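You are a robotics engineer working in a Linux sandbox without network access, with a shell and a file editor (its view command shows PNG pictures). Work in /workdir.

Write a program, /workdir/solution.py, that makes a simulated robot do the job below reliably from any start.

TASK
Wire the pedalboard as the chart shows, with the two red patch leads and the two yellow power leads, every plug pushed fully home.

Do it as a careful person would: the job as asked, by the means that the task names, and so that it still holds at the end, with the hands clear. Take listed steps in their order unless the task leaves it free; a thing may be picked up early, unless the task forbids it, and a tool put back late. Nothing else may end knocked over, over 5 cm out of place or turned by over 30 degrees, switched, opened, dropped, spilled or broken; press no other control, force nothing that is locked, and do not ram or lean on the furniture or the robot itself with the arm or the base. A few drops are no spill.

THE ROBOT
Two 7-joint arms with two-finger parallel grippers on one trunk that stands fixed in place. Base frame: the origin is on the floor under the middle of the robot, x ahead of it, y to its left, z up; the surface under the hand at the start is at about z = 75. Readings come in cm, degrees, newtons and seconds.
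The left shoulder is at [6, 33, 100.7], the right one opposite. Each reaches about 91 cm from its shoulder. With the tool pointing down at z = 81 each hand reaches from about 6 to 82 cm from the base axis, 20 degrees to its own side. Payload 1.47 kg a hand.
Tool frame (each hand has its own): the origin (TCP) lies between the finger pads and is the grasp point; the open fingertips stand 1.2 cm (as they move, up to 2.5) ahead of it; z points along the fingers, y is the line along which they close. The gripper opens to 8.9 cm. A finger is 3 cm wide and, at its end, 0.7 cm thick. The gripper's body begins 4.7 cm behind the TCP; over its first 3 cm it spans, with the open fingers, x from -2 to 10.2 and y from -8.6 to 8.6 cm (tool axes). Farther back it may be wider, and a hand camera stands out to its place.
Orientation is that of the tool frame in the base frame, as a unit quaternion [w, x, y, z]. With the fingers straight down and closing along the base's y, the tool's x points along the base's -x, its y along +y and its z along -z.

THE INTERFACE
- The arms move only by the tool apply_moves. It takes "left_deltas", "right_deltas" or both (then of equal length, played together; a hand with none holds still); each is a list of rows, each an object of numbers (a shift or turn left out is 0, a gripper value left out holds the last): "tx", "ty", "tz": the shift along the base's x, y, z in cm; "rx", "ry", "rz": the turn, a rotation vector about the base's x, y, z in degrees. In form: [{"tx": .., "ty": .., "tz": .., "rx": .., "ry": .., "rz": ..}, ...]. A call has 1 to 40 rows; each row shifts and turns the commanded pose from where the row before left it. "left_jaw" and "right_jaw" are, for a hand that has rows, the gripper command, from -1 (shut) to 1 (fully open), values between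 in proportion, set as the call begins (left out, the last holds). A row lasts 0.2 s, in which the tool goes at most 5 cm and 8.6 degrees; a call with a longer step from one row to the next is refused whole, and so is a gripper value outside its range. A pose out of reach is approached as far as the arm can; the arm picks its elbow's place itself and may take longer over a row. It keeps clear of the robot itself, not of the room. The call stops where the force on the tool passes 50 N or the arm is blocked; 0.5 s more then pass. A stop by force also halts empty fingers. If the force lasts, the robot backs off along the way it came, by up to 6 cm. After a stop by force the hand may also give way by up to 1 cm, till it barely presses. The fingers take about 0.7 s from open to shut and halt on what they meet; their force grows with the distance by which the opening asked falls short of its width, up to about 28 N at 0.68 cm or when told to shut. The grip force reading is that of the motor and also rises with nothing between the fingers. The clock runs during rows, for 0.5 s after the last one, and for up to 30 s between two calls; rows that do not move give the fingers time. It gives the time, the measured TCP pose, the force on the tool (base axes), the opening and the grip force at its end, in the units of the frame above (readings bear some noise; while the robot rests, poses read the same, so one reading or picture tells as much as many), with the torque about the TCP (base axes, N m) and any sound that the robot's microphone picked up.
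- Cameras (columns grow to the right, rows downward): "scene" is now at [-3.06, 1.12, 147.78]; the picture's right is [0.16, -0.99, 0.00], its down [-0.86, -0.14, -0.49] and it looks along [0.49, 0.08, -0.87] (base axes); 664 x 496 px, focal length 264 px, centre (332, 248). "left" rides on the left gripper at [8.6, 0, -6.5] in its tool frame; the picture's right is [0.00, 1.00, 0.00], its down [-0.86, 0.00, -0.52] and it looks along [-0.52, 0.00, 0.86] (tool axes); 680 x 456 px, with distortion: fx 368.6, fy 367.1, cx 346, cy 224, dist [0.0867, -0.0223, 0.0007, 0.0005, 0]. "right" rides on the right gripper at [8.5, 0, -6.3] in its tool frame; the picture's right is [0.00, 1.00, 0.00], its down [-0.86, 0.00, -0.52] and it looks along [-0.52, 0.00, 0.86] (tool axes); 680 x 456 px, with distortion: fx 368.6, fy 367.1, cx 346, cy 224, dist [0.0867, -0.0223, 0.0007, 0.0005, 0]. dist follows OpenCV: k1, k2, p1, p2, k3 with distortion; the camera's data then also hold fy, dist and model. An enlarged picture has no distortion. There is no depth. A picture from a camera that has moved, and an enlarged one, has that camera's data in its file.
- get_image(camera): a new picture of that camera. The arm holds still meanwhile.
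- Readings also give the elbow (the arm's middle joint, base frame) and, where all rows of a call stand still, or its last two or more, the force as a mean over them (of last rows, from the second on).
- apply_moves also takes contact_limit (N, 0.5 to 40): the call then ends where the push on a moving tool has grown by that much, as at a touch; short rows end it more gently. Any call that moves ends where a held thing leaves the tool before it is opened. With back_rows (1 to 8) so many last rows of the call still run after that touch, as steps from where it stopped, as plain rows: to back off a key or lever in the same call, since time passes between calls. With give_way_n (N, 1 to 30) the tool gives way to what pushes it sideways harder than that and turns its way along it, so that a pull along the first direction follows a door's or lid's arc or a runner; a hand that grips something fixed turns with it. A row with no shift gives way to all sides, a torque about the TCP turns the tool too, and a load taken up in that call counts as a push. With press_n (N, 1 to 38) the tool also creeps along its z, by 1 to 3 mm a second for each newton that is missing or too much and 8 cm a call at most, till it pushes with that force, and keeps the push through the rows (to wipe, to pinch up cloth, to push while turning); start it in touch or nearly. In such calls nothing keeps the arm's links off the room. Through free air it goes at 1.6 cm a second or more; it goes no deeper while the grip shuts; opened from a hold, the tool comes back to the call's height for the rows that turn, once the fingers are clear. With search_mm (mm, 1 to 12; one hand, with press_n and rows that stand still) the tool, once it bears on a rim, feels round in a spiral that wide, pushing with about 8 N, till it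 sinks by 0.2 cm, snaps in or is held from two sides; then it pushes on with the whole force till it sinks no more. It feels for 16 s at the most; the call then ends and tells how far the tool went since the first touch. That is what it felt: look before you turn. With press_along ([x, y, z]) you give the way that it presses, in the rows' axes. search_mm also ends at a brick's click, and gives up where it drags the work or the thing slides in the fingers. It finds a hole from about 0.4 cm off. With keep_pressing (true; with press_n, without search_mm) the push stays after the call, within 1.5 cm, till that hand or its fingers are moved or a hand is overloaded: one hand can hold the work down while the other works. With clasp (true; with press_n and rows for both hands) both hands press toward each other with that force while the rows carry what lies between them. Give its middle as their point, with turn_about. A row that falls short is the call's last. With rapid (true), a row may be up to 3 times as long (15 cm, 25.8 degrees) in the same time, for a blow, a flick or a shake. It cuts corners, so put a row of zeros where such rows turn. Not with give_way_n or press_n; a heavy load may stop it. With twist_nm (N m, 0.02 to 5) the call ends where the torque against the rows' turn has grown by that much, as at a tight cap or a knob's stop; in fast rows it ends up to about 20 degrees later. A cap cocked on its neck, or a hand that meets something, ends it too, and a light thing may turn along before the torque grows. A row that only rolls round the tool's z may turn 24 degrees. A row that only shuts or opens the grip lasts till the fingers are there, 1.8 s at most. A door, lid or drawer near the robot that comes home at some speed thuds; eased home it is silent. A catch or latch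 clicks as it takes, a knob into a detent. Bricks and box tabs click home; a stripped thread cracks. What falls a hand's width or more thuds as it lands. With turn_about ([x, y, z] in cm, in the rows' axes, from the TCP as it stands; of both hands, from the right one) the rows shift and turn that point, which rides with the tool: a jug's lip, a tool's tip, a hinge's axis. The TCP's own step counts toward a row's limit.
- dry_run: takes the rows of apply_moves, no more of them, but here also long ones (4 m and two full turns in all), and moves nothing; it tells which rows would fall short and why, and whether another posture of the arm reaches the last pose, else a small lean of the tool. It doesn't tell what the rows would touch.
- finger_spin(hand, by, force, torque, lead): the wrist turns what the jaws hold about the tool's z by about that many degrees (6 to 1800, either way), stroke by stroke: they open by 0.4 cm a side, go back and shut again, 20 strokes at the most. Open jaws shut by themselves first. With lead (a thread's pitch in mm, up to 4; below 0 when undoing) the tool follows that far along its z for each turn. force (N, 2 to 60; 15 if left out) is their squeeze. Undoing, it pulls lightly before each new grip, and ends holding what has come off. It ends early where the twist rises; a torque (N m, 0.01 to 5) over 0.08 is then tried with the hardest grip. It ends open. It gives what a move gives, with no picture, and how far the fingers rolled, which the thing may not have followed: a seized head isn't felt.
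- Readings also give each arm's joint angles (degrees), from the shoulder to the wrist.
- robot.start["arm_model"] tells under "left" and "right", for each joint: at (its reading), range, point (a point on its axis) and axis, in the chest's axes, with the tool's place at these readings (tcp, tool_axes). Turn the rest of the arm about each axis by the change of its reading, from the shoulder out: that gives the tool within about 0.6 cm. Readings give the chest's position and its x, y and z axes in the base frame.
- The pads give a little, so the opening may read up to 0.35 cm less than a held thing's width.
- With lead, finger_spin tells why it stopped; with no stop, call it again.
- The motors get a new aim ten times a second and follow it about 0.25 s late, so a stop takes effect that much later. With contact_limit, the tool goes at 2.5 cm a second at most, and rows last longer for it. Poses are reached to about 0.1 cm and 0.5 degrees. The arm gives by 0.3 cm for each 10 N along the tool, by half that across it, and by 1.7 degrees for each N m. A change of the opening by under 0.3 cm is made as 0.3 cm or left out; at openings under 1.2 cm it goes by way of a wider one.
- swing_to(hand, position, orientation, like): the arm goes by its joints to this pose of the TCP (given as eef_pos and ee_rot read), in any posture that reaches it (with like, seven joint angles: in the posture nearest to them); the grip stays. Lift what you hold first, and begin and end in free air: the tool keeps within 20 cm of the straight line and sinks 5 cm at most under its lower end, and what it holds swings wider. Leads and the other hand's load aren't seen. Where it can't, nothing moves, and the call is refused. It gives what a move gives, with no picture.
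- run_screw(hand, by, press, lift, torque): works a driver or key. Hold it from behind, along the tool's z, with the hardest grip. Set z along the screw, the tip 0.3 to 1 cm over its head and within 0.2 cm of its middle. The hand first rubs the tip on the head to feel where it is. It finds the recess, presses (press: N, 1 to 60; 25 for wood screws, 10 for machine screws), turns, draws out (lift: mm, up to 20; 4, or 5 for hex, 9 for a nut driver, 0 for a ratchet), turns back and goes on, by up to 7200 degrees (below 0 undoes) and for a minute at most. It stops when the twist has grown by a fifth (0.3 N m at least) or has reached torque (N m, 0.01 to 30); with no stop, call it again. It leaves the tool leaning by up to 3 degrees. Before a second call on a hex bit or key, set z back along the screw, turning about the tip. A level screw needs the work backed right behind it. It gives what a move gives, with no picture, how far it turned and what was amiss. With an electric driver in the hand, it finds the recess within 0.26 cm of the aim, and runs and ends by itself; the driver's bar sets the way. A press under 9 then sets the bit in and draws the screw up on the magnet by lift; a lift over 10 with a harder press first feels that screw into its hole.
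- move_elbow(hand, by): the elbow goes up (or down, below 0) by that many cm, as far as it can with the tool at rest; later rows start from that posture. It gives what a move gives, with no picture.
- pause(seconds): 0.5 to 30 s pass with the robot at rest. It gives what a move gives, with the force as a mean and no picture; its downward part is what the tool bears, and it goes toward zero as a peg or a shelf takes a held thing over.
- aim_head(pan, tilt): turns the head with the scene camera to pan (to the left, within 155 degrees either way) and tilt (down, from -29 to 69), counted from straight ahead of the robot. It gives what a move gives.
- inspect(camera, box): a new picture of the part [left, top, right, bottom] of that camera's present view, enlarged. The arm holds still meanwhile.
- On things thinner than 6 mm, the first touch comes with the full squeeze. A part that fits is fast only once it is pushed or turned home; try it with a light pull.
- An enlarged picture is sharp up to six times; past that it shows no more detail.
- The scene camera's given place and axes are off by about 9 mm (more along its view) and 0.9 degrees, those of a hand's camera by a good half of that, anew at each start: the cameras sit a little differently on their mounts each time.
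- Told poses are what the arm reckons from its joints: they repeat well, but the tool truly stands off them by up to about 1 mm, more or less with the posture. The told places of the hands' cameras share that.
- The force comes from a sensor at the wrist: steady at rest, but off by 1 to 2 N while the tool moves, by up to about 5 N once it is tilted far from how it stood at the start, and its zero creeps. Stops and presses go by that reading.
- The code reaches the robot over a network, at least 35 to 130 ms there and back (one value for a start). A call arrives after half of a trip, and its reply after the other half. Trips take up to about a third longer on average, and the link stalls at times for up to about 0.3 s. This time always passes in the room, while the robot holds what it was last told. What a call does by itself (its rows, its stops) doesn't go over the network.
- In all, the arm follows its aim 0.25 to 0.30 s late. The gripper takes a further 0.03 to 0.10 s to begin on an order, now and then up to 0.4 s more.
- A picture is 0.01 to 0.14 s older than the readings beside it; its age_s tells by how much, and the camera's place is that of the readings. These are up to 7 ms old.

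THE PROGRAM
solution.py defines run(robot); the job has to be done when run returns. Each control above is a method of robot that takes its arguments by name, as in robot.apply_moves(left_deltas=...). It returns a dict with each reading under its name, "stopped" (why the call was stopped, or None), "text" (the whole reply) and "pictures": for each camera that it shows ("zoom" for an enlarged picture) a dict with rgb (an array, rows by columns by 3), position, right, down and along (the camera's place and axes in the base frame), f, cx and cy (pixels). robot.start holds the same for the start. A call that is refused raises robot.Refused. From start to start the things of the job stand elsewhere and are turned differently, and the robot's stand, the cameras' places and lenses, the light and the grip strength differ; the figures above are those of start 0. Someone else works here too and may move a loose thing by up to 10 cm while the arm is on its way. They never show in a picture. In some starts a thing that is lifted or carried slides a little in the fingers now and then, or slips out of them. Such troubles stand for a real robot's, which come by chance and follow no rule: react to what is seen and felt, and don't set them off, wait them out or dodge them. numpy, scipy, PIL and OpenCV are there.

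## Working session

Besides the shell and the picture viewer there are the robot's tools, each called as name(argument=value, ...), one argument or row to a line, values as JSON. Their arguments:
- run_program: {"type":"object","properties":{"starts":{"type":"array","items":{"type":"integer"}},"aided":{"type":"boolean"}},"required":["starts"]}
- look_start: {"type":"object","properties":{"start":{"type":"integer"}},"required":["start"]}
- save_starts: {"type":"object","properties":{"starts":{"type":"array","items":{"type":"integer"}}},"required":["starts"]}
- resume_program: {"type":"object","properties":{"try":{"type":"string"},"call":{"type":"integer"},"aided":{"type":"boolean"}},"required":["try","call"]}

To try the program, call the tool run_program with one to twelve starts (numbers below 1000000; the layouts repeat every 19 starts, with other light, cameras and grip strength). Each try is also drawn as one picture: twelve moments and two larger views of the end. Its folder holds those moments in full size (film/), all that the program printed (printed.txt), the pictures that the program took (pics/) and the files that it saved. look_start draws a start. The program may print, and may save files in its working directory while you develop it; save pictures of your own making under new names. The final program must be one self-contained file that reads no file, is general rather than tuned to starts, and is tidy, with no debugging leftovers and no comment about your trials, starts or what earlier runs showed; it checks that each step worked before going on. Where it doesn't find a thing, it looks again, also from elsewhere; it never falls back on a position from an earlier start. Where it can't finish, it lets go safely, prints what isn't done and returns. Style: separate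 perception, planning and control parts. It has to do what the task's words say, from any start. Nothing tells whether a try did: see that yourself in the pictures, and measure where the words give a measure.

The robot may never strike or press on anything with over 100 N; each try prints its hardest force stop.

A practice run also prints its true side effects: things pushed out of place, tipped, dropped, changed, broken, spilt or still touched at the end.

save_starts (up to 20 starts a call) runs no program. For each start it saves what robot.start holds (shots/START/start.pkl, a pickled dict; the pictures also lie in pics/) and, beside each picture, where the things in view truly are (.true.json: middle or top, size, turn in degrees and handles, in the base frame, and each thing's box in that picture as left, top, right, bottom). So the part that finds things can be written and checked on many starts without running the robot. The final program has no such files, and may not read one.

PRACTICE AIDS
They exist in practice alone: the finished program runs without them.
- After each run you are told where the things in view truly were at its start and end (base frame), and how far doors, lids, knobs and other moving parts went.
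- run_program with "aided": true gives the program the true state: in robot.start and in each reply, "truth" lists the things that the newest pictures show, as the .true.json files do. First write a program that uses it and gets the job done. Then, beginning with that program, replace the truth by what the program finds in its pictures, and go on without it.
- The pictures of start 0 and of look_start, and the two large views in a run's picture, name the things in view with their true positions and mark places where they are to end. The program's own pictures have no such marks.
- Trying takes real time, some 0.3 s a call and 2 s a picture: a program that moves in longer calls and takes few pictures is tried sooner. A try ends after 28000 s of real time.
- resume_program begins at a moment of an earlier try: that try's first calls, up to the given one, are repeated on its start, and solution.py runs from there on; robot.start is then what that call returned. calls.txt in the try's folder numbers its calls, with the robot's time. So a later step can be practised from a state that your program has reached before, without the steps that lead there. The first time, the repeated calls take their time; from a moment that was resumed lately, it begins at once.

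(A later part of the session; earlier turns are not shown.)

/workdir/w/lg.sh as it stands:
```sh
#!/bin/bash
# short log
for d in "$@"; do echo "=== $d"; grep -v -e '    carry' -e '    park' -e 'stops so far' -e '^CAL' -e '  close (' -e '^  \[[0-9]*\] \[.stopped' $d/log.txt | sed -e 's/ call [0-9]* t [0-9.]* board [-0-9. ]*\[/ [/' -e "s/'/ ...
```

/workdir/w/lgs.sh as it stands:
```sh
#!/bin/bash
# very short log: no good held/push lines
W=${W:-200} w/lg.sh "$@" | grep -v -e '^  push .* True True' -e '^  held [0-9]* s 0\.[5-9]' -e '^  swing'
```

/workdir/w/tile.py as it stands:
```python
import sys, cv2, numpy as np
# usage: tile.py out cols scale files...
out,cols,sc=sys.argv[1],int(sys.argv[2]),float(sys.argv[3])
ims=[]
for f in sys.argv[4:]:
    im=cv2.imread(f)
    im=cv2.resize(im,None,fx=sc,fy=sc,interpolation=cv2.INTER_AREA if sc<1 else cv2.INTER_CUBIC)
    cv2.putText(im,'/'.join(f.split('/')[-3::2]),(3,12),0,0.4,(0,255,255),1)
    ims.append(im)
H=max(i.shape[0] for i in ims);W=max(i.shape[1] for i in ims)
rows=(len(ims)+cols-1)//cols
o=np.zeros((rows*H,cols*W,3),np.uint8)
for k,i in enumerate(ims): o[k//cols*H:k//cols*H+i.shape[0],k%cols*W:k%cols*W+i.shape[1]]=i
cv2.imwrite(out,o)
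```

```bash
cd /workdir; w/lgs.sh runs/028_start209 runs/028_start210 runs/028_start215 runs/028_start227; python3 w/tile.py w/t.png 4 0.45 runs/028_start209/sv{01,02,03,04,05,06,07,08,09,10,11,12}.jpg
```

```text
=== runs/028_start209
SURVEY 1 [r:(10.1,13.6,-92)-(4.1,13.5,-92), r:(11.3,-5.0,76)-(5.6,-6.8,75), y:(15.7,5.8,91)-(21.7,5.9,92), y:(19.5,22.4,-88)-(13.5,22.9,-88)]
  TROUBLE 41 stopped in row 10 (right hand): TOUCH
SURVEY 2 [r:(10.2,13.6,-91)-(4.1,13.5,-92), r:(11.3,-5.0,76)-(5.6,-6.8,75), y:(15.7,5.8,91)-(21.7,5.9,92), y:(19.4,22.4,-89)-(13.5,22.9,-89)]
STEP y (15.7,5.8,91) right 95/2.4 -> delay DC+supply 12V HANG(16.0,-23.5) w185 @(16.0,9.0)  c6.1
SURVEY 3 [r:(10.2,13.6,-91)-(4.1,13.5,-92), r:(11.3,-5.0,75)-(5.6,-6.8,76), y:(19.4,22.4,-89)-(13.5,22.9,-88), y:(12.1,7.9,80)]
  far (12.1,7.9,80) spot (16.0,9.0) hand (16.2,-23.4) trail 32.1 [left 83/1.8 c8.5, left -96/1.8 c12.3]
SURVEY 4 [r:(10.2,13.6,-91)-(4.1,13.5,-92), r:(11.4,-5.0,76)-(5.6,-6.8,76), y:(19.4,22.4,-89)-(13.5,22.9,-88)]
  far None spot (17.0,-1.0) hand (17.1,-33.5) None None
SURVEY 5 [r:(10.2,13.6,-92)-(4.1,13.5,-92), r:(11.4,-5.0,76)-(5.6,-6.8,76), y:(19.5,22.4,-89)-(13.5,22.9,-88), y:(10.1,-13.1,55)]
  far (10.1,-13.1,55) spot (18.0,-7.0) hand (18.0,-39.5) trail 28.0 [left 58/1.8 c3.6, left -121/1.8 c7.6]
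SURVEY 6 [r:(10.2,13.6,-91)-(4.1,13.5,-92), r:(11.4,-5.0,76)-(5.6,-6.9,76), Y1, y:(19.5,22.4,-88)-(13.5,22.9,-89)]
STEP y (19.5,22.4,-88) right -84/2.4 -> chorus DC+supply 9V HANG(16.0,-15.5) w179 @(16.0,17.0)  c6.8
SURVEY 7 [r:(11.4,-5.0,76)-(5.6,-6.9,76), r:(4.1,13.5,-93)-(9.9,13.5,-94), Y1, y:(11.3,13.0,74)]
  far (11.3,13.0,74) spot (16.0,17.0) hand (16.0,-15.4) trail 29.4 []
SURVEY 8 [r:(9.9,13.5,-91)-(4.1,13.5,-93), r:(5.6,-6.9,76)-(11.3,-5.1,75), Y1, y:(10.4,2.2,85)]
  far (10.4,2.2,85) spot (16.0,3.0) hand (16.1,-29.5) trail 32.8 [left 89/2.4 c1.4, left -90/2.4 c5.0]
  close None
  TROUBLE 144 the plug isnt where it was seen
SURVEY 9 [r:(9.9,13.5,-91)-(4.1,13.5,-93), r:(11.3,-5.1,73)-(5.5,-6.8,75), Y1, y:(10.6,0.3,72)]
  far (10.6,0.3,72) spot (16.0,3.0) hand (16.1,-29.4) trail 30.8 []
SURVEY 10 [r:(9.9,13.4,-91)-(4.2,13.5,-91), r:(11.4,-5.0,73)-(5.6,-6.7,73), Y1]
  far None spot (15.0,9.0) hand (15.1,-23.5) None None
SURVEY 11 [r:(9.9,13.4,-91)-(4.2,13.5,-91), r:(11.4,-5.0,73)-(5.6,-6.9,76), Y1, y:(9.0,-4.9,52)-(12.8,-8.9,75)]
  far (12.8,-8.9,75) spot (19.0,-3.0) hand (19.0,-35.4) trail 27.8 []
SURVEY 12 [r:(11.4,-5.0,73)-(5.6,-6.7,76), r:(4.2,13.5,-91)-(9.7,13.5,-93), Y1, y:(11.5,12.6,61)-(13.4,-9.2,-77)]
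  far (11.5,12.6,61) spot (19.0,22.0) hand (19.0,-10.4) trail 24.7 []
  held 3 s 0.49 dtip [0.2  0.17] pitch 1.1 off [ 3. -4.] w 0.96 truth-prior [-0.    0.03  0.03] tilt 91 yaw 0
SURVEY 13 [r:(11.4,-5.0,73)-(5.6,-6.9,76), r:(9.6,13.4,-89)-(4.1,13.5,-92), Y1, y:supply 9V]
HANDVIEW 14 [r:(9.6,13.4,-89)-(4.2,13.5,-91), r:(11.5,-5.2,73)-(5.6,-7.0,75), Y1, y:supply 9V]
HANDVIEW 15 [r:(9.6,13.6,-90)-(4.2,13.7,-90), r:(11.4,-4.9,72), Y1, y:supply 9V-(1.8,-11.8,-19)]
STEP y supply 9V right 3/2.0 -> chorus DC+supply 9V HANG(17.0,-31.5) w165 @(17.0,1.0)  c24.5
  [213] [heard: pop]
  pull 1.07:-6/0 0.80:-6/0 0.19:0/0 -0.15:0/1 -0.43:0/1 -0.72:0/1 -1.51:-0/1
SURVEY 16 [r:(9.6,13.4,-89)-(4.1,13.5,-92), r:(11.3,-5.0,71)-(5.6,-6.8,76), Y1, y:(10.4,-0.0,71)]
  far (10.4,-0.0,71) spot (17.0,1.0) hand (17.0,-31.5) trail 32.8 []
SURVEY 17 [r:(9.6,13.4,-90)-(4.0,13.5,-92), r:(5.6,-6.8,76)-(11.3,-5.1,73), Y1, y:(5.4,5.6,78)]
  far (5.4,5.6,78) spot (15.0,7.0) hand (15.1,-25.4) trail 33.1 []
SURVEY 18 [r:(9.6,13.4,-90)-(4.0,13.5,-92), r:(11.3,-5.1,73)-(5.5,-6.8,71), Y1, y:(9.5,-6.0,60)-(11.8,-9.2,94)]
  far (11.8,-9.2,94) spot (19.0,-5.0) hand (19.1,-37.5) trail 29.7 []
SURVEY 19 [r:(9.6,13.4,-90)-(3.7,13.5,-91), r:(11.2,-5.2,76)-(5.5,-6.8,71), Y1]
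  far None spot (15.0,13.0) hand (15.0,-19.5) None None
SURVEY 20 [r:(11.3,-5.1,73)-(5.5,-6.8,71), r:(3.7,13.5,-91)-(9.8,13.5,-87), Y1, y:(8.0,17.2,64)]
  far (8.0,17.2,64) spot (16.0,19.0) hand (16.1,-13.4) trail 32.3 [left 68/1.8 c9.6, left -111/1.8 c11.7]
  TROUBLE 248 stopped in row 14 (left hand): TOUCH
SURVEY 21 [r:(11.3,-5.1,73)-(5.5,-6.8,71), r:(9.1,13.1,-86)-(3.7,13.5,-91), Y1, y:(5.6,14.4,58)]
  far (5.6,14.4,58) spot (16.0,19.0) hand (16.1,-13.4) trail 30.3 []
  held 4 s 0.43 dtip [-0.28  0.57] pitch 11.8 off [ 1. -3.] w 0.96 truth-prior [ 0.05 -0.01  0.06] tilt 102 yaw 4
  push supply 9V True False n 12 peak 14.0 end(u,v,h) [-1.26 -0.09 -0.01]
SURVEY 22 [r:(9.2,13.4,-88)-(3.9,13.7,-92), r:(11.8,-4.8,72)-(5.9,-6.7,71), Y1, y:supply 9V-(3.4,-3.0,37)]
STEP y supply 9V right 184/2.0 -> supply 9V   RESEAT c-15.8
  push supply 9V True False n 5 peak 10.9 end(u,v,h) [-1.37 -0.04  0.01]
SURVEY 23 [r:(9.2,13.4,-87)-(3.9,13.7,-92), r:(11.9,-4.7,72)-(6.0,-6.7,71), Y1, y:supply 9V-(3.4,-3.0,38)]
END real 1793 s
=== runs/028_start210
SURVEY 1 [r:(9.9,14.1,-103)-(4.0,12.9,-102), r:(4.9,-12.9,114)-(10.4,-15.3,115), y:(22.4,-6.1,90)-(16.4,-6.5,88), y:(4.5,-1.9,-94)-(10.4,-1.6,-96)]
  TROUBLE 43 stopped in row 10 (left hand): TOUCH
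SURVEY 2 [r:(4.9,-12.8,114)-(10.4,-15.3,115), r:(9.9,14.1,-102)-(4.0,12.9,-102), y:(22.4,-6.1,90)-(16.4,-6.5,88), y:(4.5,-1.9,-94)-(10.4,-1.6,-95)]
STEP y (22.4,-6.1,90) right 89/2.4 -> delay DC+supply 12V HANG(22.0,-35.5) w-175 @(22.0,-3.0)  c-1.9
SURVEY 3 [r:(10.4,-15.3,116)-(4.9,-12.8,114), r:(9.9,14.1,-103)-(4.0,12.9,-102), y:(4.5,-1.9,-94)-(10.4,-1.6,-95)]
  far None spot (22.0,-3.0) hand (22.1,-35.5) None None
SURVEY 4 [r:(9.9,14.1,-102)-(4.0,12.9,-102), r:(10.4,-15.3,115)-(4.9,-12.8,114), y:(4.5,-1.9,-94)-(10.4,-1.6,-96)]
  far None spot (22.0,-12.0) hand (22.0,-44.4) None None
SURVEY 5 [r:(9.9,14.1,-102)-(4.1,12.9,-102), r:(4.9,-12.9,114)-(10.4,-15.3,115), y:(4.5,-1.9,-95)-(10.4,-1.6,-96)]
  far None spot (22.0,-18.0) hand (22.0,-50.4) None None
SURVEY 6 [r:(10.4,-15.3,115)-(4.9,-12.8,114), r:(9.9,14.1,-102)-(4.0,12.9,-102), y:(4.5,-1.9,-94)-(10.4,-1.6,-95)]
  far None spot (17.0,-7.0) hand (16.9,-39.4) None None
SURVEY 7 [r:(4.9,-12.8,114)-(10.4,-15.3,115), r:(9.9,14.1,-102)-(4.0,12.9,-102), y:(4.5,-1.9,-94)-(10.4,-1.6,-95)]
  far None spot (22.0,3.0) hand (22.1,-29.5) None None
SURVEY 8 [r:(9.9,14.1,-102)-(4.0,12.9,-102), r:(4.9,-12.8,114)-(10.4,-15.3,115), y:(10.5,-1.6,-95)-(4.5,-1.9,-94)]
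  far None spot (17.0,-15.0) hand (17.1,-47.4) None None
SURVEY 9 [r:(10.4,-15.3,116)-(4.9,-12.8,114), r:(9.9,14.1,-102)-(4.1,12.9,-101), y:(4.5,-1.9,-94)-(10.4,-1.6,-96), y:supply 12V]
HANDVIEW 10 [r:(10.1,14.0,-101)-(4.3,12.8,-103), r:(5.0,-13.0,113)-(10.5,-15.4,113), y:(10.6,-1.7,-93)-(4.7,-2.0,-93), y:supply 12V]
HANDVIEW 11 [r:(10.5,-15.2,114)-(5.0,-12.8,115), r:(9.9,14.3,-101)-(4.0,13.1,-103), y:(10.5,-1.6,-93)-(4.5,-1.8,-95), y:supply 12V]
STEP y supply 12V right -1/2.0 -> delay DC+supply 12V HANG(22.0,-42.5) w9 @(22.0,-10.0)  c22.5
  [135] [heard: pop]
  pull 1.07:-5/1 0.79:-6/1 0.19:1/1 -0.05:0/1 -0.40:-0/1 -0.68:0/2 -1.47:0/2
SURVEY 12 [r:(9.9,14.1,-103)-(4.0,12.9,-102), r:(10.4,-15.3,115)-(4.9,-12.8,114), y:(4.5,-1.9,-94)-(10.4,-1.6,-96)]
  far None spot (22.0,-10.0) hand (22.0,-42.3) None None
SURVEY 13 [r:(9.9,14.1,-102)-(4.1,12.9,-102), r:(4.9,-12.8,114)-(10.4,-15.3,115), y:(4.5,-1.9,-94)-(10.4,-1.6,-96)]
  far None spot (22.0,-16.0) hand (21.9,-48.5) None None
SURVEY 14 [r:(9.9,14.1,-103)-(4.0,12.9,-102), r:(10.4,-15.3,115)-(4.9,-12.8,114), y:(4.5,-1.9,-94)-(10.4,-1.6,-96)]
  far None spot (22.0,-4.0) hand (22.0,-36.5) None None
SURVEY 15 [r:(10.4,-15.3,116)-(4.9,-12.8,114), r:(9.9,14.1,-102)-(4.0,12.9,-102), y:(4.5,-1.9,-95)-(10.4,-1.6,-96)]
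  far None spot (21.0,2.0) hand (21.0,-30.5) None None
SURVEY 16 [r:(4.9,-12.8,114)-(10.4,-15.3,115), r:(9.9,14.1,-103)-(4.0,12.9,-101), y:(4.5,-1.9,-94)-(10.4,-1.6,-95)]
  far None spot (17.0,-7.0) hand (17.0,-39.4) None None
SURVEY 17 [r:(9.9,14.1,-102)-(4.0,12.9,-101), r:(4.9,-12.8,114)-(10.4,-15.3,115), y:(4.5,-1.9,-94)-(10.4,-1.6,-96)]
  far None spot (17.0,-13.0) hand (17.0,-45.3) None None
  held 2 s 0.43 dtip [-0.73 -1.  ] pitch -7.4 off [6. 4.] w 1.01 truth-prior [ 0.61  0.   -0.69] tilt 89 yaw -0
  TROUBLE 174 the plug has slid too far in the fingers
  held 3 s 0.41 dtip [-0.19 -0.7 ] pitch -2.9 off [5. 4.] w 1.01 truth-prior [ 0.77  0.04 -1.52] tilt 96 yaw 0
  TROUBLE 177 the plug has slid too far in the fingers
  PUTDOWN [right] [1.01]
SURVEY 18 [r:(10.4,-15.3,116)-(4.9,-12.8,114), r:(9.9,14.1,-103)-(4.0,12.9,-102), y:(4.5,-1.9,-94)-(10.4,-1.6,-96), y:(15.6,-23.3,23)]
HANDVIEW 19 [r:(10.1,14.0,-102)-(4.3,12.8,-103), r:(10.5,-15.4,113)-(5.0,-13.0,113), y:(10.6,-1.7,-93)-(4.7,-2.0,-94), y:(15.7,-23.4,27)]
HANDVIEW 20 [r:(10.5,-15.2,114)-(5.0,-12.8,115), r:(9.8,14.2,-101)-(4.0,13.1,-103), y:(10.4,-1.6,-93)-(4.5,-1.9,-95), y:(15.6,-23.3,24)]
  dry: left hand would fall short: row 5, 6, 7, 8, 9 (row 5: the arm is stretched; short by 1.9 cm and 2.0 degrees; another posture of the arm reaches the last pose)
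STEP y (15.6,-23.3,23) right 22/2.4 -> delay DC+supply 12V HANG(22.0,-43.5) w47 @(22.0,-11.0)  c5.0
SURVEY 21 [r:(9.9,14.1,-103)-(4.0,12.9,-102), r:(4.9,-12.8,114)-(10.4,-15.3,115), y:(10.4,-1.6,-96)-(4.5,-1.9,-95)]
  far None spot (22.0,-11.0) hand (22.1,-43.4) None None
SURVEY 22 [r:(4.9,-12.8,114)-(10.4,-15.3,115), r:(9.9,14.1,-102)-(4.0,12.9,-102), y:(10.4,-1.6,-95)-(4.5,-1.9,-94)]
  far None spot (22.0,-17.0) hand (21.9,-49.4) None None
SURVEY 23 [r:(4.9,-12.8,114)-(10.4,-15.3,115), r:(9.9,14.1,-102)-(4.1,12.9,-102), y:(4.5,-1.9,-94)-(10.4,-1.6,-95), y:(10.5,-39.9,-57)]
  far None spot (22.0,-5.0) hand (22.0,-37.5) None None
SURVEY 24 [r:(9.9,14.1,-103)-(4.0,12.9,-102), r:(10.4,-15.3,115)-(4.9,-12.8,114), y:(10.4,-1.6,-96)-(4.5,-1.9,-94), y:(25.8,-35.0,-117)]
  far None spot (21.0,1.0) hand (21.1,-31.4) None None
SURVEY 25 [r:(4.9,-12.8,114)-(10.4,-15.3,115), r:(9.9,14.1,-102)-(4.0,12.9,-101), y:(4.5,-1.9,-94)-(10.4,-1.6,-96)]
  far None spot (17.0,-8.0) hand (16.9,-40.4) None None
SURVEY 26 [r:(4.9,-12.8,114)-(10.4,-15.3,115), r:(9.9,14.1,-102)-(4.0,12.9,-102), y:(4.5,-1.9,-94)-(10.4,-1.6,-95)]
  far None spot (17.0,-14.0) hand (17.1,-46.4) None None
  held 4 s 0.44 dtip [0.   0.03] pitch -0.7 off [3. 6.] w 0.95 truth-prior [0.06 0.   0.06] tilt 90 yaw -178
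SURVEY 27 [r:(10.4,-15.3,116)-(4.9,-12.8,114), r:(9.9,14.1,-103)-(4.1,12.9,-102), y:supply 12V-(8.0,-29.8,-65), y:(10.4,-1.6,-96)-(4.5,-1.9,-94)]
STEP y (8.0,-29.8,-65) right -66/2.4 -> delay DC    c1.6
  close None
  TROUBLE 264 the plug isnt where it was seen
SURVEY 28 [r:(10.4,-15.3,115)-(4.9,-12.8,114), r:(9.9,14.1,-103)-(4.0,12.9,-102), y:supply 12V-(10.1,-30.7,-75), y:(10.5,-1.6,-95)-(4.5,-1.9,-94)]
END real 1733 s
=== runs/028_start215
SURVEY 1 [r:(9.7,7.3,-96)-(3.8,6.8,-96), r:(9.5,-19.2,107)-(3.7,-17.5,108), y:(21.3,10.3,-125)-(16.3,6.9,-125), y:(23.3,-0.8,75)-(17.5,-2.4,76)]
  TROUBLE 41 stopped in row 11 (left hand): TOUCH
SURVEY 2 [r:(9.7,7.3,-96)-(3.8,6.8,-96), r:(9.5,-19.2,107)-(3.7,-17.5,108), y:(16.4,6.9,-125)-(21.3,10.3,-125), y:(23.3,-0.8,75)-(17.5,-2.4,76)]
STEP y (17.5,-2.4,76) left 76/2.4 -> delay DC+supply 12V HANG(15.0,27.5) w182 @(15.0,-5.0)  c0.1
SURVEY 3 [r:(9.7,7.3,-96)-(3.8,6.8,-96), r:(9.5,-19.2,107)-(3.7,-17.5,108), y:(21.3,10.3,-125)-(16.4,6.9,-125)]
  far None spot (15.0,-5.0) hand (15.0,27.5) None None
SURVEY 4 [r:(9.5,-19.2,107)-(3.7,-17.5,107), r:(9.7,7.3,-96)-(3.8,6.8,-96), y:(21.3,10.3,-125)-(16.3,6.9,-126), y:(9.1,-0.3,-49)]
  far (9.1,-0.3,-49) spot (16.0,-11.0) hand (16.1,21.5) trail 23.5 [right 130/2.4 c4.0]
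  held 2 s 0.40 dtip [-0.13  0.42] pitch 4.4 off [5. 6.] w 0.97 truth-prior [0.03 0.07 0.16] tilt 94 yaw -176
SURVEY 5 [r:(9.8,7.3,-96)-(3.8,6.8,-95), r:(3.8,-17.5,108)-(9.5,-19.2,107), Y1, y:(16.4,6.9,-126)-(21.3,10.3,-126)]
STEP y (21.3,10.3,-126) left -125/2.4 -> chorus DC+supply 9V HANG(15.0,48.5) w179 @(15.0,16.0)  c8.2
SURVEY 6 [r:(9.8,7.3,-96)-(3.8,6.8,-95), r:(3.8,-17.5,108)-(9.5,-19.2,107), Y1, y:(17.9,16.7,-106)]
  far (17.9,16.7,-106) spot (15.0,16.0) hand (14.9,48.6) trail 32.7 [right -106/2.4 c1.3, right 73/2.4 c4.0]
  close None
  TROUBLE 137 the plug isnt where it was seen
SURVEY 7 [r:(9.8,7.3,-96)-(3.8,6.8,-95), r:(3.8,-17.5,108)-(9.5,-19.2,107), Y1]
  far None spot (15.0,16.0) hand (14.9,48.6) None None
  TROUBLE 147 stopped in row 19 (left hand): TOUCH
SURVEY 8 [r:(9.8,7.3,-96)-(3.8,6.8,-96), r:(3.8,-17.5,108)-(9.5,-19.2,107), Y1, y:chorus DC]
HANDVIEW 9 [r:(9.8,7.3,-95)-(3.8,6.8,-95), r:(3.6,-17.6,106), Y1, y:chorus DC]
HANDVIEW 10 [r:(9.7,7.5,-95)-(3.7,7.0,-95), r:(9.4,-19.1,107)-(3.7,-17.5,108), Y1, y:chorus DC]
STEP y chorus DC right 0/2.0 -> chorus DC+supply 9V HANG(15.0,-21.5) w-1 @(15.0,11.0)  c14.9
  [193] [heard: pop]
  pull 1.11:-6/3 0.89:-6/3 0.54:-1/3 -0.03:-1/2 -0.41:-1/2 -0.70:-1/2 -1.48:-1/2
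  TROUBLE 197 stopped in row 14 (right hand): TOUCH
  PUTDOWN [right] [0.99]
SURVEY 11 [r:(9.8,7.3,-96)-(3.9,6.8,-95), r:(3.8,-17.5,109)-(9.5,-19.2,107), Y1]
HANDVIEW 12 [r:(9.7,7.3,-96)-(3.8,6.8,-95), r:(3.7,-17.6,106), Y1]
HANDVIEW 13 [r:(9.6,7.5,-95)-(3.6,7.0,-95), r:(3.6,-17.5,108)-(9.4,-19.2,107), Y1]
SURVEY 14 [r:(9.8,7.3,-96)-(3.9,6.8,-95), r:(3.8,-17.5,108)-(9.5,-19.2,107), Y1]
HANDVIEW 15 [r:(9.8,7.3,-96)-(3.8,6.8,-95), r:(3.6,-17.6,106), Y1]
HANDVIEW 16 [r:(9.7,7.5,-95)-(3.7,7.0,-95), r:(3.6,-17.5,108)-(9.4,-19.1,107), Y1]
SURVEY 17 [r:(9.8,7.3,-96)-(3.9,6.8,-95), r:(3.8,-17.5,108)-(9.5,-19.2,107), Y1]
HANDVIEW 18 [r:(9.7,7.3,-96)-(3.8,6.8,-95), r:(3.6,-17.6,107), Y1]
HANDVIEW 19 [r:(9.7,7.4,-96)-(3.7,7.0,-95), r:(3.7,-17.5,108)-(9.4,-19.1,107), Y1]
SURVEY 20 [r:(9.8,7.3,-96)-(3.9,6.8,-95), r:(3.8,-17.5,108)-(9.5,-19.2,107), Y1]
HANDVIEW 21 [r:(9.7,7.3,-95)-(3.8,6.8,-95), r:(3.6,-17.6,107), Y1]
HANDVIEW 22 [r:(9.7,7.4,-96)-(3.7,6.9,-95), r:(9.4,-19.2,107)-(3.7,-17.5,108), Y1]
END real 867 s
=== runs/028_start227
SURVEY 1 [r:(9.0,-4.6,117)-(3.5,-2.1,116), r:(3.0,13.0,-107)-(8.8,14.7,-108), y:(20.9,6.5,-95)-(14.9,6.4,-95), y:(21.8,-14.2,96)-(15.8,-13.8,97)]
  TROUBLE 41 stopped in row 11 (left hand): TOUCH
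SURVEY 2 [r:(9.0,-4.6,117)-(3.5,-2.1,116), r:(3.0,13.0,-107)-(8.8,14.7,-108), y:(20.9,6.5,-95)-(14.9,6.4,-95), y:(21.8,-14.2,96)-(15.8,-13.8,97)]
STEP y (21.8,-14.2,96) right 98/2.4 -> delay DC+supply 12V HANG(18.0,-44.5) w-179 @(18.0,-12.0)  c-1.6
SURVEY 3 [r:(9.0,-4.6,117)-(3.5,-2.1,116), r:(3.0,13.0,-107)-(8.8,14.7,-108), y:(20.9,6.5,-95)-(14.9,6.4,-95)]
  far None spot (18.0,-12.0) hand (18.2,-44.5) None None
SURVEY 4 [r:(9.0,-4.6,117)-(3.5,-2.1,116), r:(3.0,13.0,-107)-(8.8,14.7,-108), y:(20.9,6.5,-95)-(14.9,6.4,-95), y:(20.3,-17.8,112)]
  far (20.3,-17.8,112) spot (14.0,-17.0) hand (14.0,-49.5) trail 32.8 [left 114/2.4 c2.0, left -65/2.4 c4.0]
  close None
  TROUBLE 73 the plug isnt where it was seen
SURVEY 5 [r:(8.8,14.7,-108)-(3.0,13.0,-107), r:(9.0,-4.6,117)-(3.5,-2.1,116), y:(20.9,6.5,-94)-(14.9,6.3,-95), y:(27.8,-25.6,137)]
  far (27.8,-25.6,137) spot (14.0,-17.0) hand (14.0,-49.5) trail 28.2 [left -40/2.4 c4.0]
  close None
  TROUBLE 86 the plug isnt where it was seen
SURVEY 6 [r:(9.0,-4.6,117)-(3.5,-2.1,116), r:(8.8,14.7,-108)-(3.0,13.0,-107), y:(20.9,6.5,-95)-(14.9,6.3,-94), y:(27.8,-25.6,137)]
  far (27.8,-25.6,137) spot (14.0,-17.0) hand (14.0,-49.5) trail 28.2 [left -39/2.4 c4.0]
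  close None
  TROUBLE 105 the fingers shut to 0.0 cm
SURVEY 7 [r:(9.0,-4.5,117)-(3.5,-2.1,116), r:(3.0,13.0,-107)-(8.8,14.7,-107), y:(20.9,6.5,-95)-(14.9,6.4,-95)]
  far None spot (14.0,-17.0) hand (14.0,-49.5) None None
SURVEY 8 [r:(9.0,-4.6,117)-(3.5,-2.1,116), r:(3.0,13.0,-108)-(8.8,14.7,-108), y:(20.9,6.5,-95)-(14.9,6.4,-95)]
  far None spot (20.0,-18.0) hand (20.1,-50.4) None None
SURVEY 9 [r:(9.0,-4.5,117)-(3.5,-2.1,116), r:(8.8,14.7,-108)-(3.0,13.0,-107), y:(20.9,6.5,-95)-(14.9,6.3,-95), y:supply 12V]
HANDVIEW 10 [r:(8.9,-4.7,114)-(3.4,-2.2,115), r:delay IN, r:(8.8,14.7,-107), y:(14.8,6.4,-92)-(20.8,6.5,-91), y:supply 12V]
HANDVIEW 11 [r:(9.1,-4.5,116)-(3.7,-2.0,116), r:(8.8,14.9,-107)-(3.0,13.2,-107), y:(20.9,6.7,-92)-(15.0,6.5,-93), y:supply 12V]
STEP y supply 12V left 2/2.0 -> delay DC+supply 12V HANG(16.0,22.5) w4 @(16.0,-10.0)  c10.4
  [164] [heard: pop]
  pull 1.08:-5/3 0.97:-7/2 0.21:1/4 -0.02:-1/2 -0.34:-1/3 -0.68:-1/2 -1.49:-1/2
SURVEY 12 [r:(3.0,13.0,-107)-(8.8,14.7,-108), r:(9.0,-4.5,117)-(3.5,-2.1,116), y:(20.9,6.6,-94)-(14.9,6.4,-95), y:(13.6,-9.4,-83)]
  far (13.6,-9.4,-83) spot (16.0,-10.0) hand (16.0,22.4) trail 32.5 [right -81/2.4 c0.1, right 98/2.4 c4.0]
  held 2 s 0.46 dtip [-0.17  0.14] pitch -0.0 off [-4.  2.] w 0.97 truth-prior [ 0.06 -0.08  0.04] tilt 90 yaw -0
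SURVEY 13 [r:(9.0,-4.6,117)-(3.5,-2.1,116), r:(8.8,14.7,-108)-(3.0,13.0,-107), Y1, y:(20.9,6.5,-95)-(14.9,6.4,-95)]
STEP y (20.9,6.5,-95) left -93/2.4 -> chorus DC+supply 9V HANG(19.0,43.5) w173 @(19.0,11.0)  c-0.9
SURVEY 14 [r:(8.8,14.7,-107)-(3.0,13.0,-107), r:(9.0,-4.5,117)-(3.5,-2.1,115), Y1, y:(6.4,19.7,-42), y:(7.9,-6.9,-73)]
  far (6.4,19.7,-42) spot (19.0,11.0) hand (19.0,43.4) trail 27.5 []
SURVEY 15 [r:(8.8,14.7,-107)-(3.0,13.0,-107), r:(9.0,-4.5,117)-(3.5,-2.1,116), Y1, y:(12.4,23.0,-75), y:(7.9,-6.9,-73)]
  far (12.4,23.0,-75) spot (18.0,17.0) hand (17.9,49.4) trail 27.7 [right -73/2.4 c1.7, right 106/2.4 c5.7]
  close None
  TROUBLE 246 the plug isnt where it was seen
SURVEY 16 [r:(8.8,14.7,-107)-(3.0,13.0,-107), r:(9.0,-4.5,117)-(3.5,-2.1,116), Y1, y:(18.2,29.8,-74), y:(7.9,-6.9,-73)]
  far (18.2,29.8,-74) spot (18.0,17.0) hand (18.0,49.4) trail 20.2 [right -72/2.4 c2.9, right 107/2.4 c6.9]
  close None
  TROUBLE 258 the plug isnt where it was seen
SURVEY 17 [r:(8.8,14.7,-107)-(3.0,13.0,-107), r:(9.0,-4.6,117)-(3.5,-2.1,116), Y1, y:(25.3,32.8,-107), y:(7.9,-6.9,-73)]
  far (25.3,32.8,-107) spot (18.0,17.0) hand (17.9,49.4) trail 18.8 [right -105/2.4 c2.9]
  held 4 s 0.00 dtip [-0. -0.] pitch -0.2 off [0. 0.] w 0.97 truth-prior [ 0.01 -0.01 -0.  ] tilt 90 yaw 0
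  TROUBLE 299 stopped in row 3 (right hand): TOUCH
  TROUBLE 300 stopped in row 3 (right hand): TOUCH
  PUTDOWN [right] [0.97]
  TROUBLE 301 stopped in row 3 (right hand): TOUCH
SURVEY 18 [r:(3.1,13.1,-107)-(8.8,14.7,-108), r:(9.0,-4.5,117)-(3.5,-2.1,115), Y1, y:chorus DC, y:(7.9,-6.9,-73)]
STEP y chorus DC right 2/2.0 -> chorus DC+supply 9V HANG(19.0,-28.5) w-30 @(19.0,4.0)  c22.6
  [321] [heard: pop]
  pull 1.11:-5/2 0.93:-6/1 0.23:1/3 -0.06:0/3 -0.35:-0/2 -0.63:-0/3 -1.54:-0/2
SURVEY 19 [r:(8.8,14.7,-107)-(3.0,13.0,-107), r:(3.5,-2.1,115)-(9.0,-4.6,116), Y1, y:(13.7,3.0,165)-(7.9,-6.9,-72)]
  far (13.7,3.0,165) spot (19.0,4.0) hand (19.0,-28.3) trail 31.8 [left -192/2.4 c1.8, left -12/2.4 c4.0]
  TROUBLE 357 stopped in row 2 (left hand): TOUCH
SURVEY 20 [r:(8.8,14.7,-107)-(3.1,13.0,-107), r:(9.0,-4.6,117)-(3.5,-2.1,117), Y2, Y1]
END real 1369 s
```

View /workdir/w/t.png

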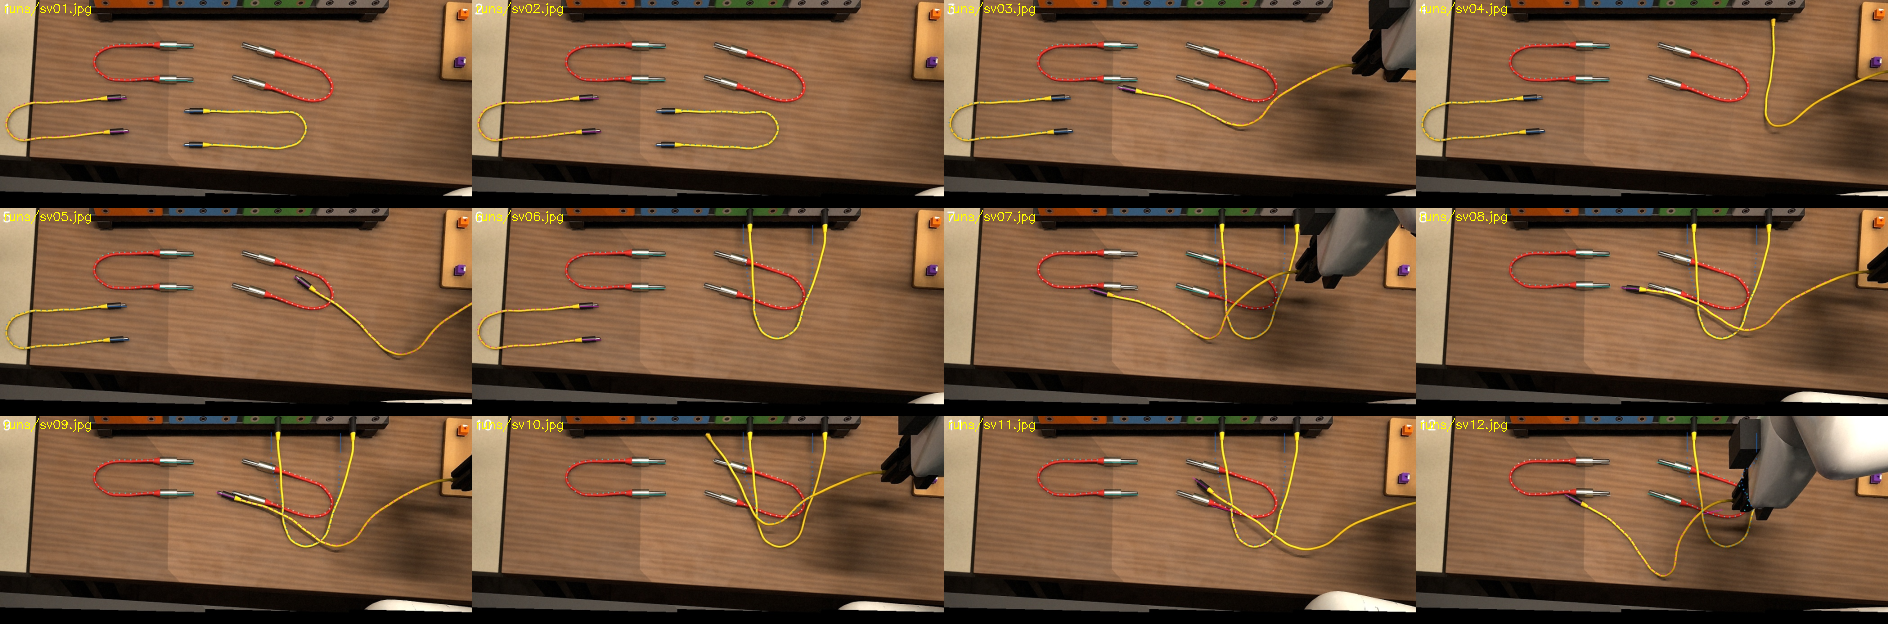

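```bash
cd /workdir; python3 w/tile.py w/t.png 4 0.45 runs/028_start210/sv{02,03,04,05,06,07,08,09}.jpg runs/028_start215/sv{03,04,06,07}.jpg runs/028_start227/sv{03,04,05,07,12,14,15,16}.jpg
```

```text
(no output)
```

View /workdir/w/t.png

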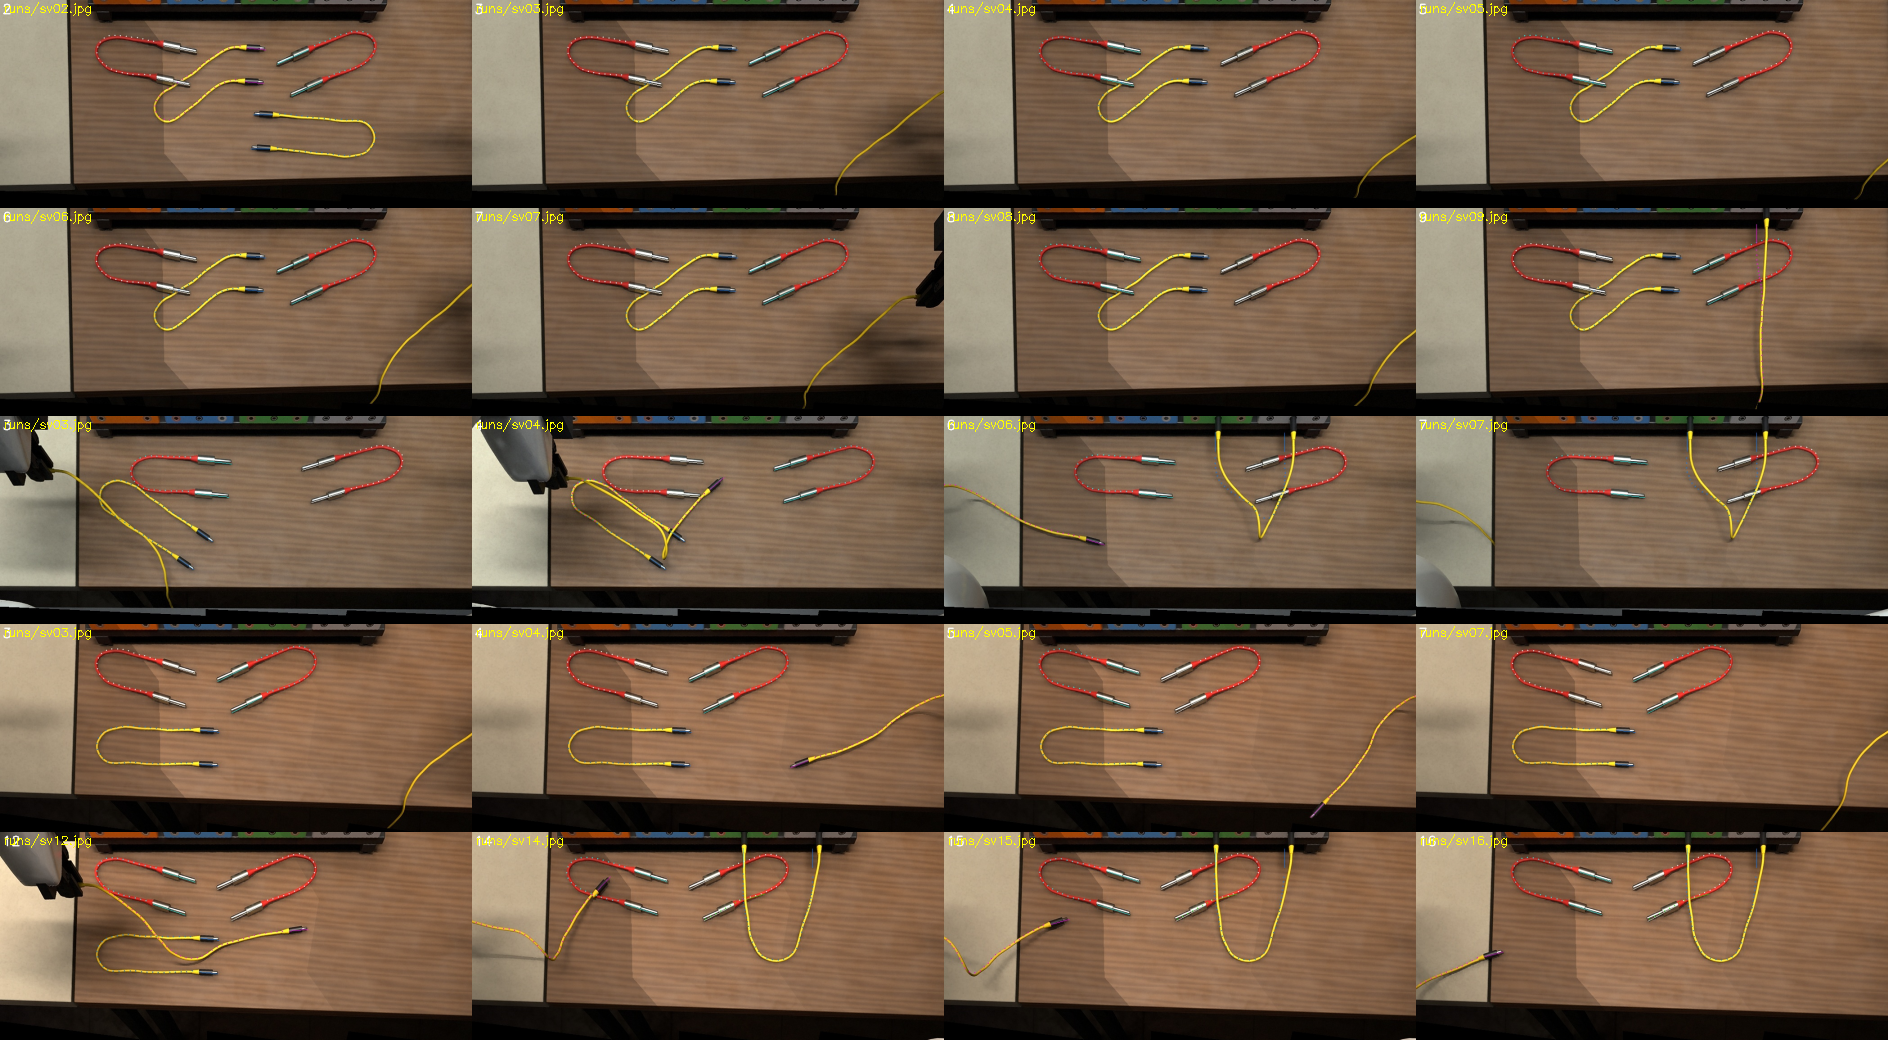

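```bash
cd /workdir; w/lgs.sh runs/027_start191 runs/027_start193 runs/027_start197 runs/027_start200 | grep -A3 -e '===' -e 'STEP y' | grep -v '^--' | cut -c1-190
```

```text
=== runs/027_start191
SURVEY 1 [r:(10.4,-15.3,115)-(4.9,-12.8,114), r:(3.9,12.9,-101)-(9.9,14.1,-101), y:(22.5,-6.1,89)-(16.4,-6.5,89), y:(10.5,-1.6,-96)-(4.4,-1.9,-95)]
  TROUBLE 41 stopped in row 10 (left hand): TOUCH
SURVEY 2 [r:(10.4,-15.3,115)-(4.9,-12.8,114), r:(9.9,14.1,-101)-(3.9,12.9,-100), y:(22.5,-6.1,89)-(16.4,-6.5,89), y:(10.5,-1.6,-96)-(4.4,-1.9,-95)]
STEP y (10.5,-1.6,-96) right 82/2.4 ->  (22.7,8.1)  via (22.7,8.1) TOW 0 c16.2
SURVEY 5 [R1 r:(10.4,-15.3,114)-(4.9,-12.8,114), y:(22.5,-6.1,89)-(16.4,-6.5,89), y:(21.4,6.9,176)-(17.8,7.0,-135)]
STEP r (10.4,-15.3,114) right 113/2.8 -> chorus OUT  @(12.0,-16.6)  c1.2
SURVEY 6 [R1 r:chorus OUT-(12.0,-10.2,-71), y:(21.5,6.9,176)-(17.8,7.0,-135), y:(22.5,-6.1,89)-(16.4,-6.5,88)]
STEP y (16.4,-6.5,88) right 87/2.4 -> delay DC+supply 12V (20.0,-34.0) @(22.4,-6.1) via (16.4,-5.9) c0.0
SURVEY 8 [R1 R2 y:(21.5,6.9,176)-(17.8,7.0,-135), y:(23.3,-5.8,92)]
  far (23.3,-5.8,92) spot (22.4,-6.1) hand (20.0,-34.1) trail 29.1 [left 91/2.4 c0.4, left -88/2.4 c4.0]
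SURVEY 9 [R1 R2 Y1, y:(21.4,6.9,176)-(17.8,7.0,-135)]
STEP y (21.4,6.9,176) left -184/2.4 -> chorus DC+supply 9V (12.0,34.0) @(18.2,6.7) via (22.0,6.9)LOW c5.6
SURVEY 10 [R1 R2 Y1]
  far None spot (18.2,6.7) hand (12.1,34.1) None None
SURVEY 11 [R1 R2 Y1]
=== runs/027_start193
SURVEY 1 [r:(9.2,14.9,-103)-(3.3,13.6,-101), r:(11.9,-17.4,73)-(6.3,-19.2,73), y:(20.7,2.4,-78)-(14.9,4.0,-78), y:(10.6,2.6,73)-(4.9,0.8,73)]
  TROUBLE 42 stopped in row 10 (left hand): TOUCH
SURVEY 2 [r:(9.2,14.9,-103)-(3.3,13.6,-101), r:(11.9,-17.4,73)-(6.3,-19.2,73), y:(20.7,2.4,-78)-(14.9,4.0,-78), y:(10.6,2.6,73)-(4.9,0.8,73)]
STEP y (15.0,3.9,-79) left -78/2.4 ->  (19.3,7.9)  via (19.3,7.9) TOW 0 c8.4
SURVEY 5 [R1 r:(12.0,-17.4,72)-(6.3,-19.3,74), y:(10.7,2.5,73)-(5.0,0.7,74), y:(19.2,8.2,-83)-(20.3,4.9,-60)]
STEP r (12.0,-17.4,72)^ left 73/2.8 -> chorus OUT  @(12.0,-16.6)  c14.9
SURVEY 6 [R1 r:chorus OUT-(11.7,-11.5,-73), y:(19.2,8.3,-83)-(20.3,4.9,-61), y:(10.7,2.5,74)-(5.0,0.8,73)]
STEP y hook(13.6,-12.1) right 68/0.0 ->  (14.4,-27.9)  via (14.4,-29.1) TOW 14 c10.0
SURVEY 8 [R1 R2 y:(19.2,8.2,-83)-(20.3,4.9,-60), y:(9.8,-12.9,31)-(7.4,-12.9,9)]
STEP y hook(22.7,-17.2) left 18/0.0 ->  (25.7,-30.7)  via (26.0,-31.9) TOW 37 c16.9
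SURVEY 9 [R1 R2 y:(19.2,8.3,-83)-(20.3,4.9,-61), y:(10.0,-30.2,-3)-(9.2,-33.4,-2)]
STEP y (10.0,-30.2,-3) left -2/2.1 -> delay DC+supply 12V (18.0,6.0) @(11.5,-21.2) via (9.4,-30.1) c5.9
SURVEY 10 [R1 R2 y:(19.2,8.2,-82)-(20.3,4.9,-59), y:(13.5,-22.3,-61)]
  far (13.5,-22.3,-61) spot (11.5,-21.2) hand (18.1,6.1) trail 29.3 [right -60/2.4 c0.0, right 119/2.4 c4.0]
  held 5 s 0.49 dtip [ 0.12 -0.13] pitch 0.1 off [13.  5.] w 0.95 truth-prior [-0.11  0.11 -0.11] tilt 90 yaw 0
STEP y (19.2,8.3,-83) left -82/1.8 -> chorus DC+supply 9V (18.0,34.0) @(19.9,6.1) via (18.9,7.7) c4.2
SURVEY 12 [R1 R2 Y1, y:(20.4,5.0,-79)]
  far (20.4,5.0,-79) spot (19.9,6.1) hand (18.0,34.0) trail 29.7 [right -78/2.4 c0.1, right 101/2.4 c4.0]
SURVEY 13 [R1 R2 Y2, Y1]
=== runs/027_start197
SURVEY 1 [r:(10.2,-11.7,104)-(4.4,-10.4,104), r:(6.4,12.1,-100)-(12.3,13.0,-99), y:(16.0,3.3,-99)-(21.9,4.1,-98), y:(21.6,-9.6,75)-(15.8,-11.3,75)]
  TROUBLE 41 stopped in row 11 (left hand): TOUCH
SURVEY 2 [r:(10.2,-11.6,104)-(4.4,-10.4,104), r:(6.4,12.1,-100)-(12.3,13.0,-99), y:(21.9,4.1,-98)-(16.0,3.3,-99), y:(21.6,-9.6,75)-(15.8,-11.3,75)]
STEP y (16.1,3.2,-99) right 75/2.4 ->  (18.1,7.0)  via (18.1,7.0) TOW 0 c9.3
SURVEY 6 [R1 r:(10.3,-11.7,104)-(4.5,-10.4,104), y:(22.0,4.2,-95)-(17.9,7.8,-105), y:(21.7,-9.7,75)-(15.9,-11.3,76)]
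STEP r (10.3,-11.7,104) right 99/2.8 -> delay IN  @(12.0,-21.4)  c3.2
SURVEY 7 [R1 r:delay IN-(11.9,-14.9,-70), y:(17.9,7.8,-105)-(22.0,4.2,-95), y:(16.5,-11.2,78)-(21.7,-9.7,75)]
STEP y (16.5,-11.2,79) right 74/2.4 -> delay DC+supply 12V (8.0,-36.0) @(20.6,-11.0) via (16.4,-10.6) c0.2
SURVEY 9 [R1 R2 y:(17.9,7.8,-105)-(22.0,4.2,-95), y:(21.4,-9.6,107)]
  far (21.4,-9.6,107) spot (20.6,-11.0) hand (8.0,-36.1) trail 30.3 [left 102/2.4 c1.1, left -77/2.4 c4.0]
SURVEY 10 [R1 R2 Y1, y:(17.9,7.8,-105)-(22.0,4.2,-95)]
STEP y (17.9,7.8,-105) left -110/2.4 -> chorus DC+supply 9V (10.0,30.0) @(21.7,4.5) via (18.1,7.2) c1.7
SURVEY 11 [R1 R2 Y1, y:(22.4,4.6,-101)]
  far (22.4,4.6,-101) spot (21.7,4.5) hand (10.1,29.9) trail 28.8 [right -106/2.4 c1.3, right 73/2.4 c4.0]
SURVEY 12 [R1 R2 Y2, Y1]
=== runs/027_start200
SURVEY 1 [r:(12.6,-11.6,93)-(6.6,-11.4,92), r:(11.8,15.6,-93)-(5.6,15.6,-90), y:(14.1,4.3,-118)-(8.7,1.7,-118), y:(21.7,-6.3,90)-(15.8,-6.5,90)]
  TROUBLE 41 stopped in row 10 (left hand): TOUCH
SURVEY 2 [r:(12.6,-11.6,93)-(6.6,-11.4,92), r:(11.8,15.6,-93)-(5.7,15.6,-91), y:(14.1,4.3,-118)-(8.7,1.7,-118), y:(21.7,-6.3,91)-(15.8,-6.5,91)]
STEP y (8.7,1.7,-117) left -114/2.4 ->  (19.2,6.3)  via (19.2,6.3) TOW 40 c13.8
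SURVEY 5 [R1 r:(12.6,-11.6,94)-(6.6,-11.4,92), y:(21.7,-6.3,90)-(15.8,-6.5,90), y:(21.3,8.7,-110)-(18.9,6.5,-112)]
STEP r (12.6,-11.6,94) right 97/2.5 -> chorus OUT  @(12.0,-16.6)  c5.0
SURVEY 6 [R1 r:chorus OUT-(12.0,-9.8,-70), y:(21.3,8.7,-110)-(18.9,6.5,-112), y:(21.7,-6.3,90)-(15.7,-6.5,90)]
STEP y (15.7,-6.5,91) right 95/2.4 -> delay DC+supply 12V (18.0,-34.0) @(21.7,-6.2) via (15.8,-5.9) c0.0
SURVEY 8 [R1 R2 y:(21.3,8.7,-110)-(18.9,6.5,-112), y:(22.7,-6.1,89)]
  far (22.7,-6.1,89) spot (21.7,-6.2) hand (18.0,-33.9) trail 28.8 [left 92/2.4 c0.5, left -87/2.4 c4.0]
SURVEY 9 [R1 R2 Y1, y:(21.3,8.7,-110)-(18.9,6.5,-112)]
STEP y (18.9,6.5,-112) left -109/2.1 -> chorus DC+supply 9V (18.0,36.0) @(21.5,8.2) via (19.0,5.9) c1.1
SURVEY 10 [R1 R2 Y1, y:(23.1,8.6,-89)]
  far (23.1,8.6,-89) spot (21.5,8.2) hand (18.0,35.9) trail 28.4 [right -86/2.4 c0.3, right 93/2.4 c4.1]
SURVEY 11 [R1 R2 Y2, Y1]
```

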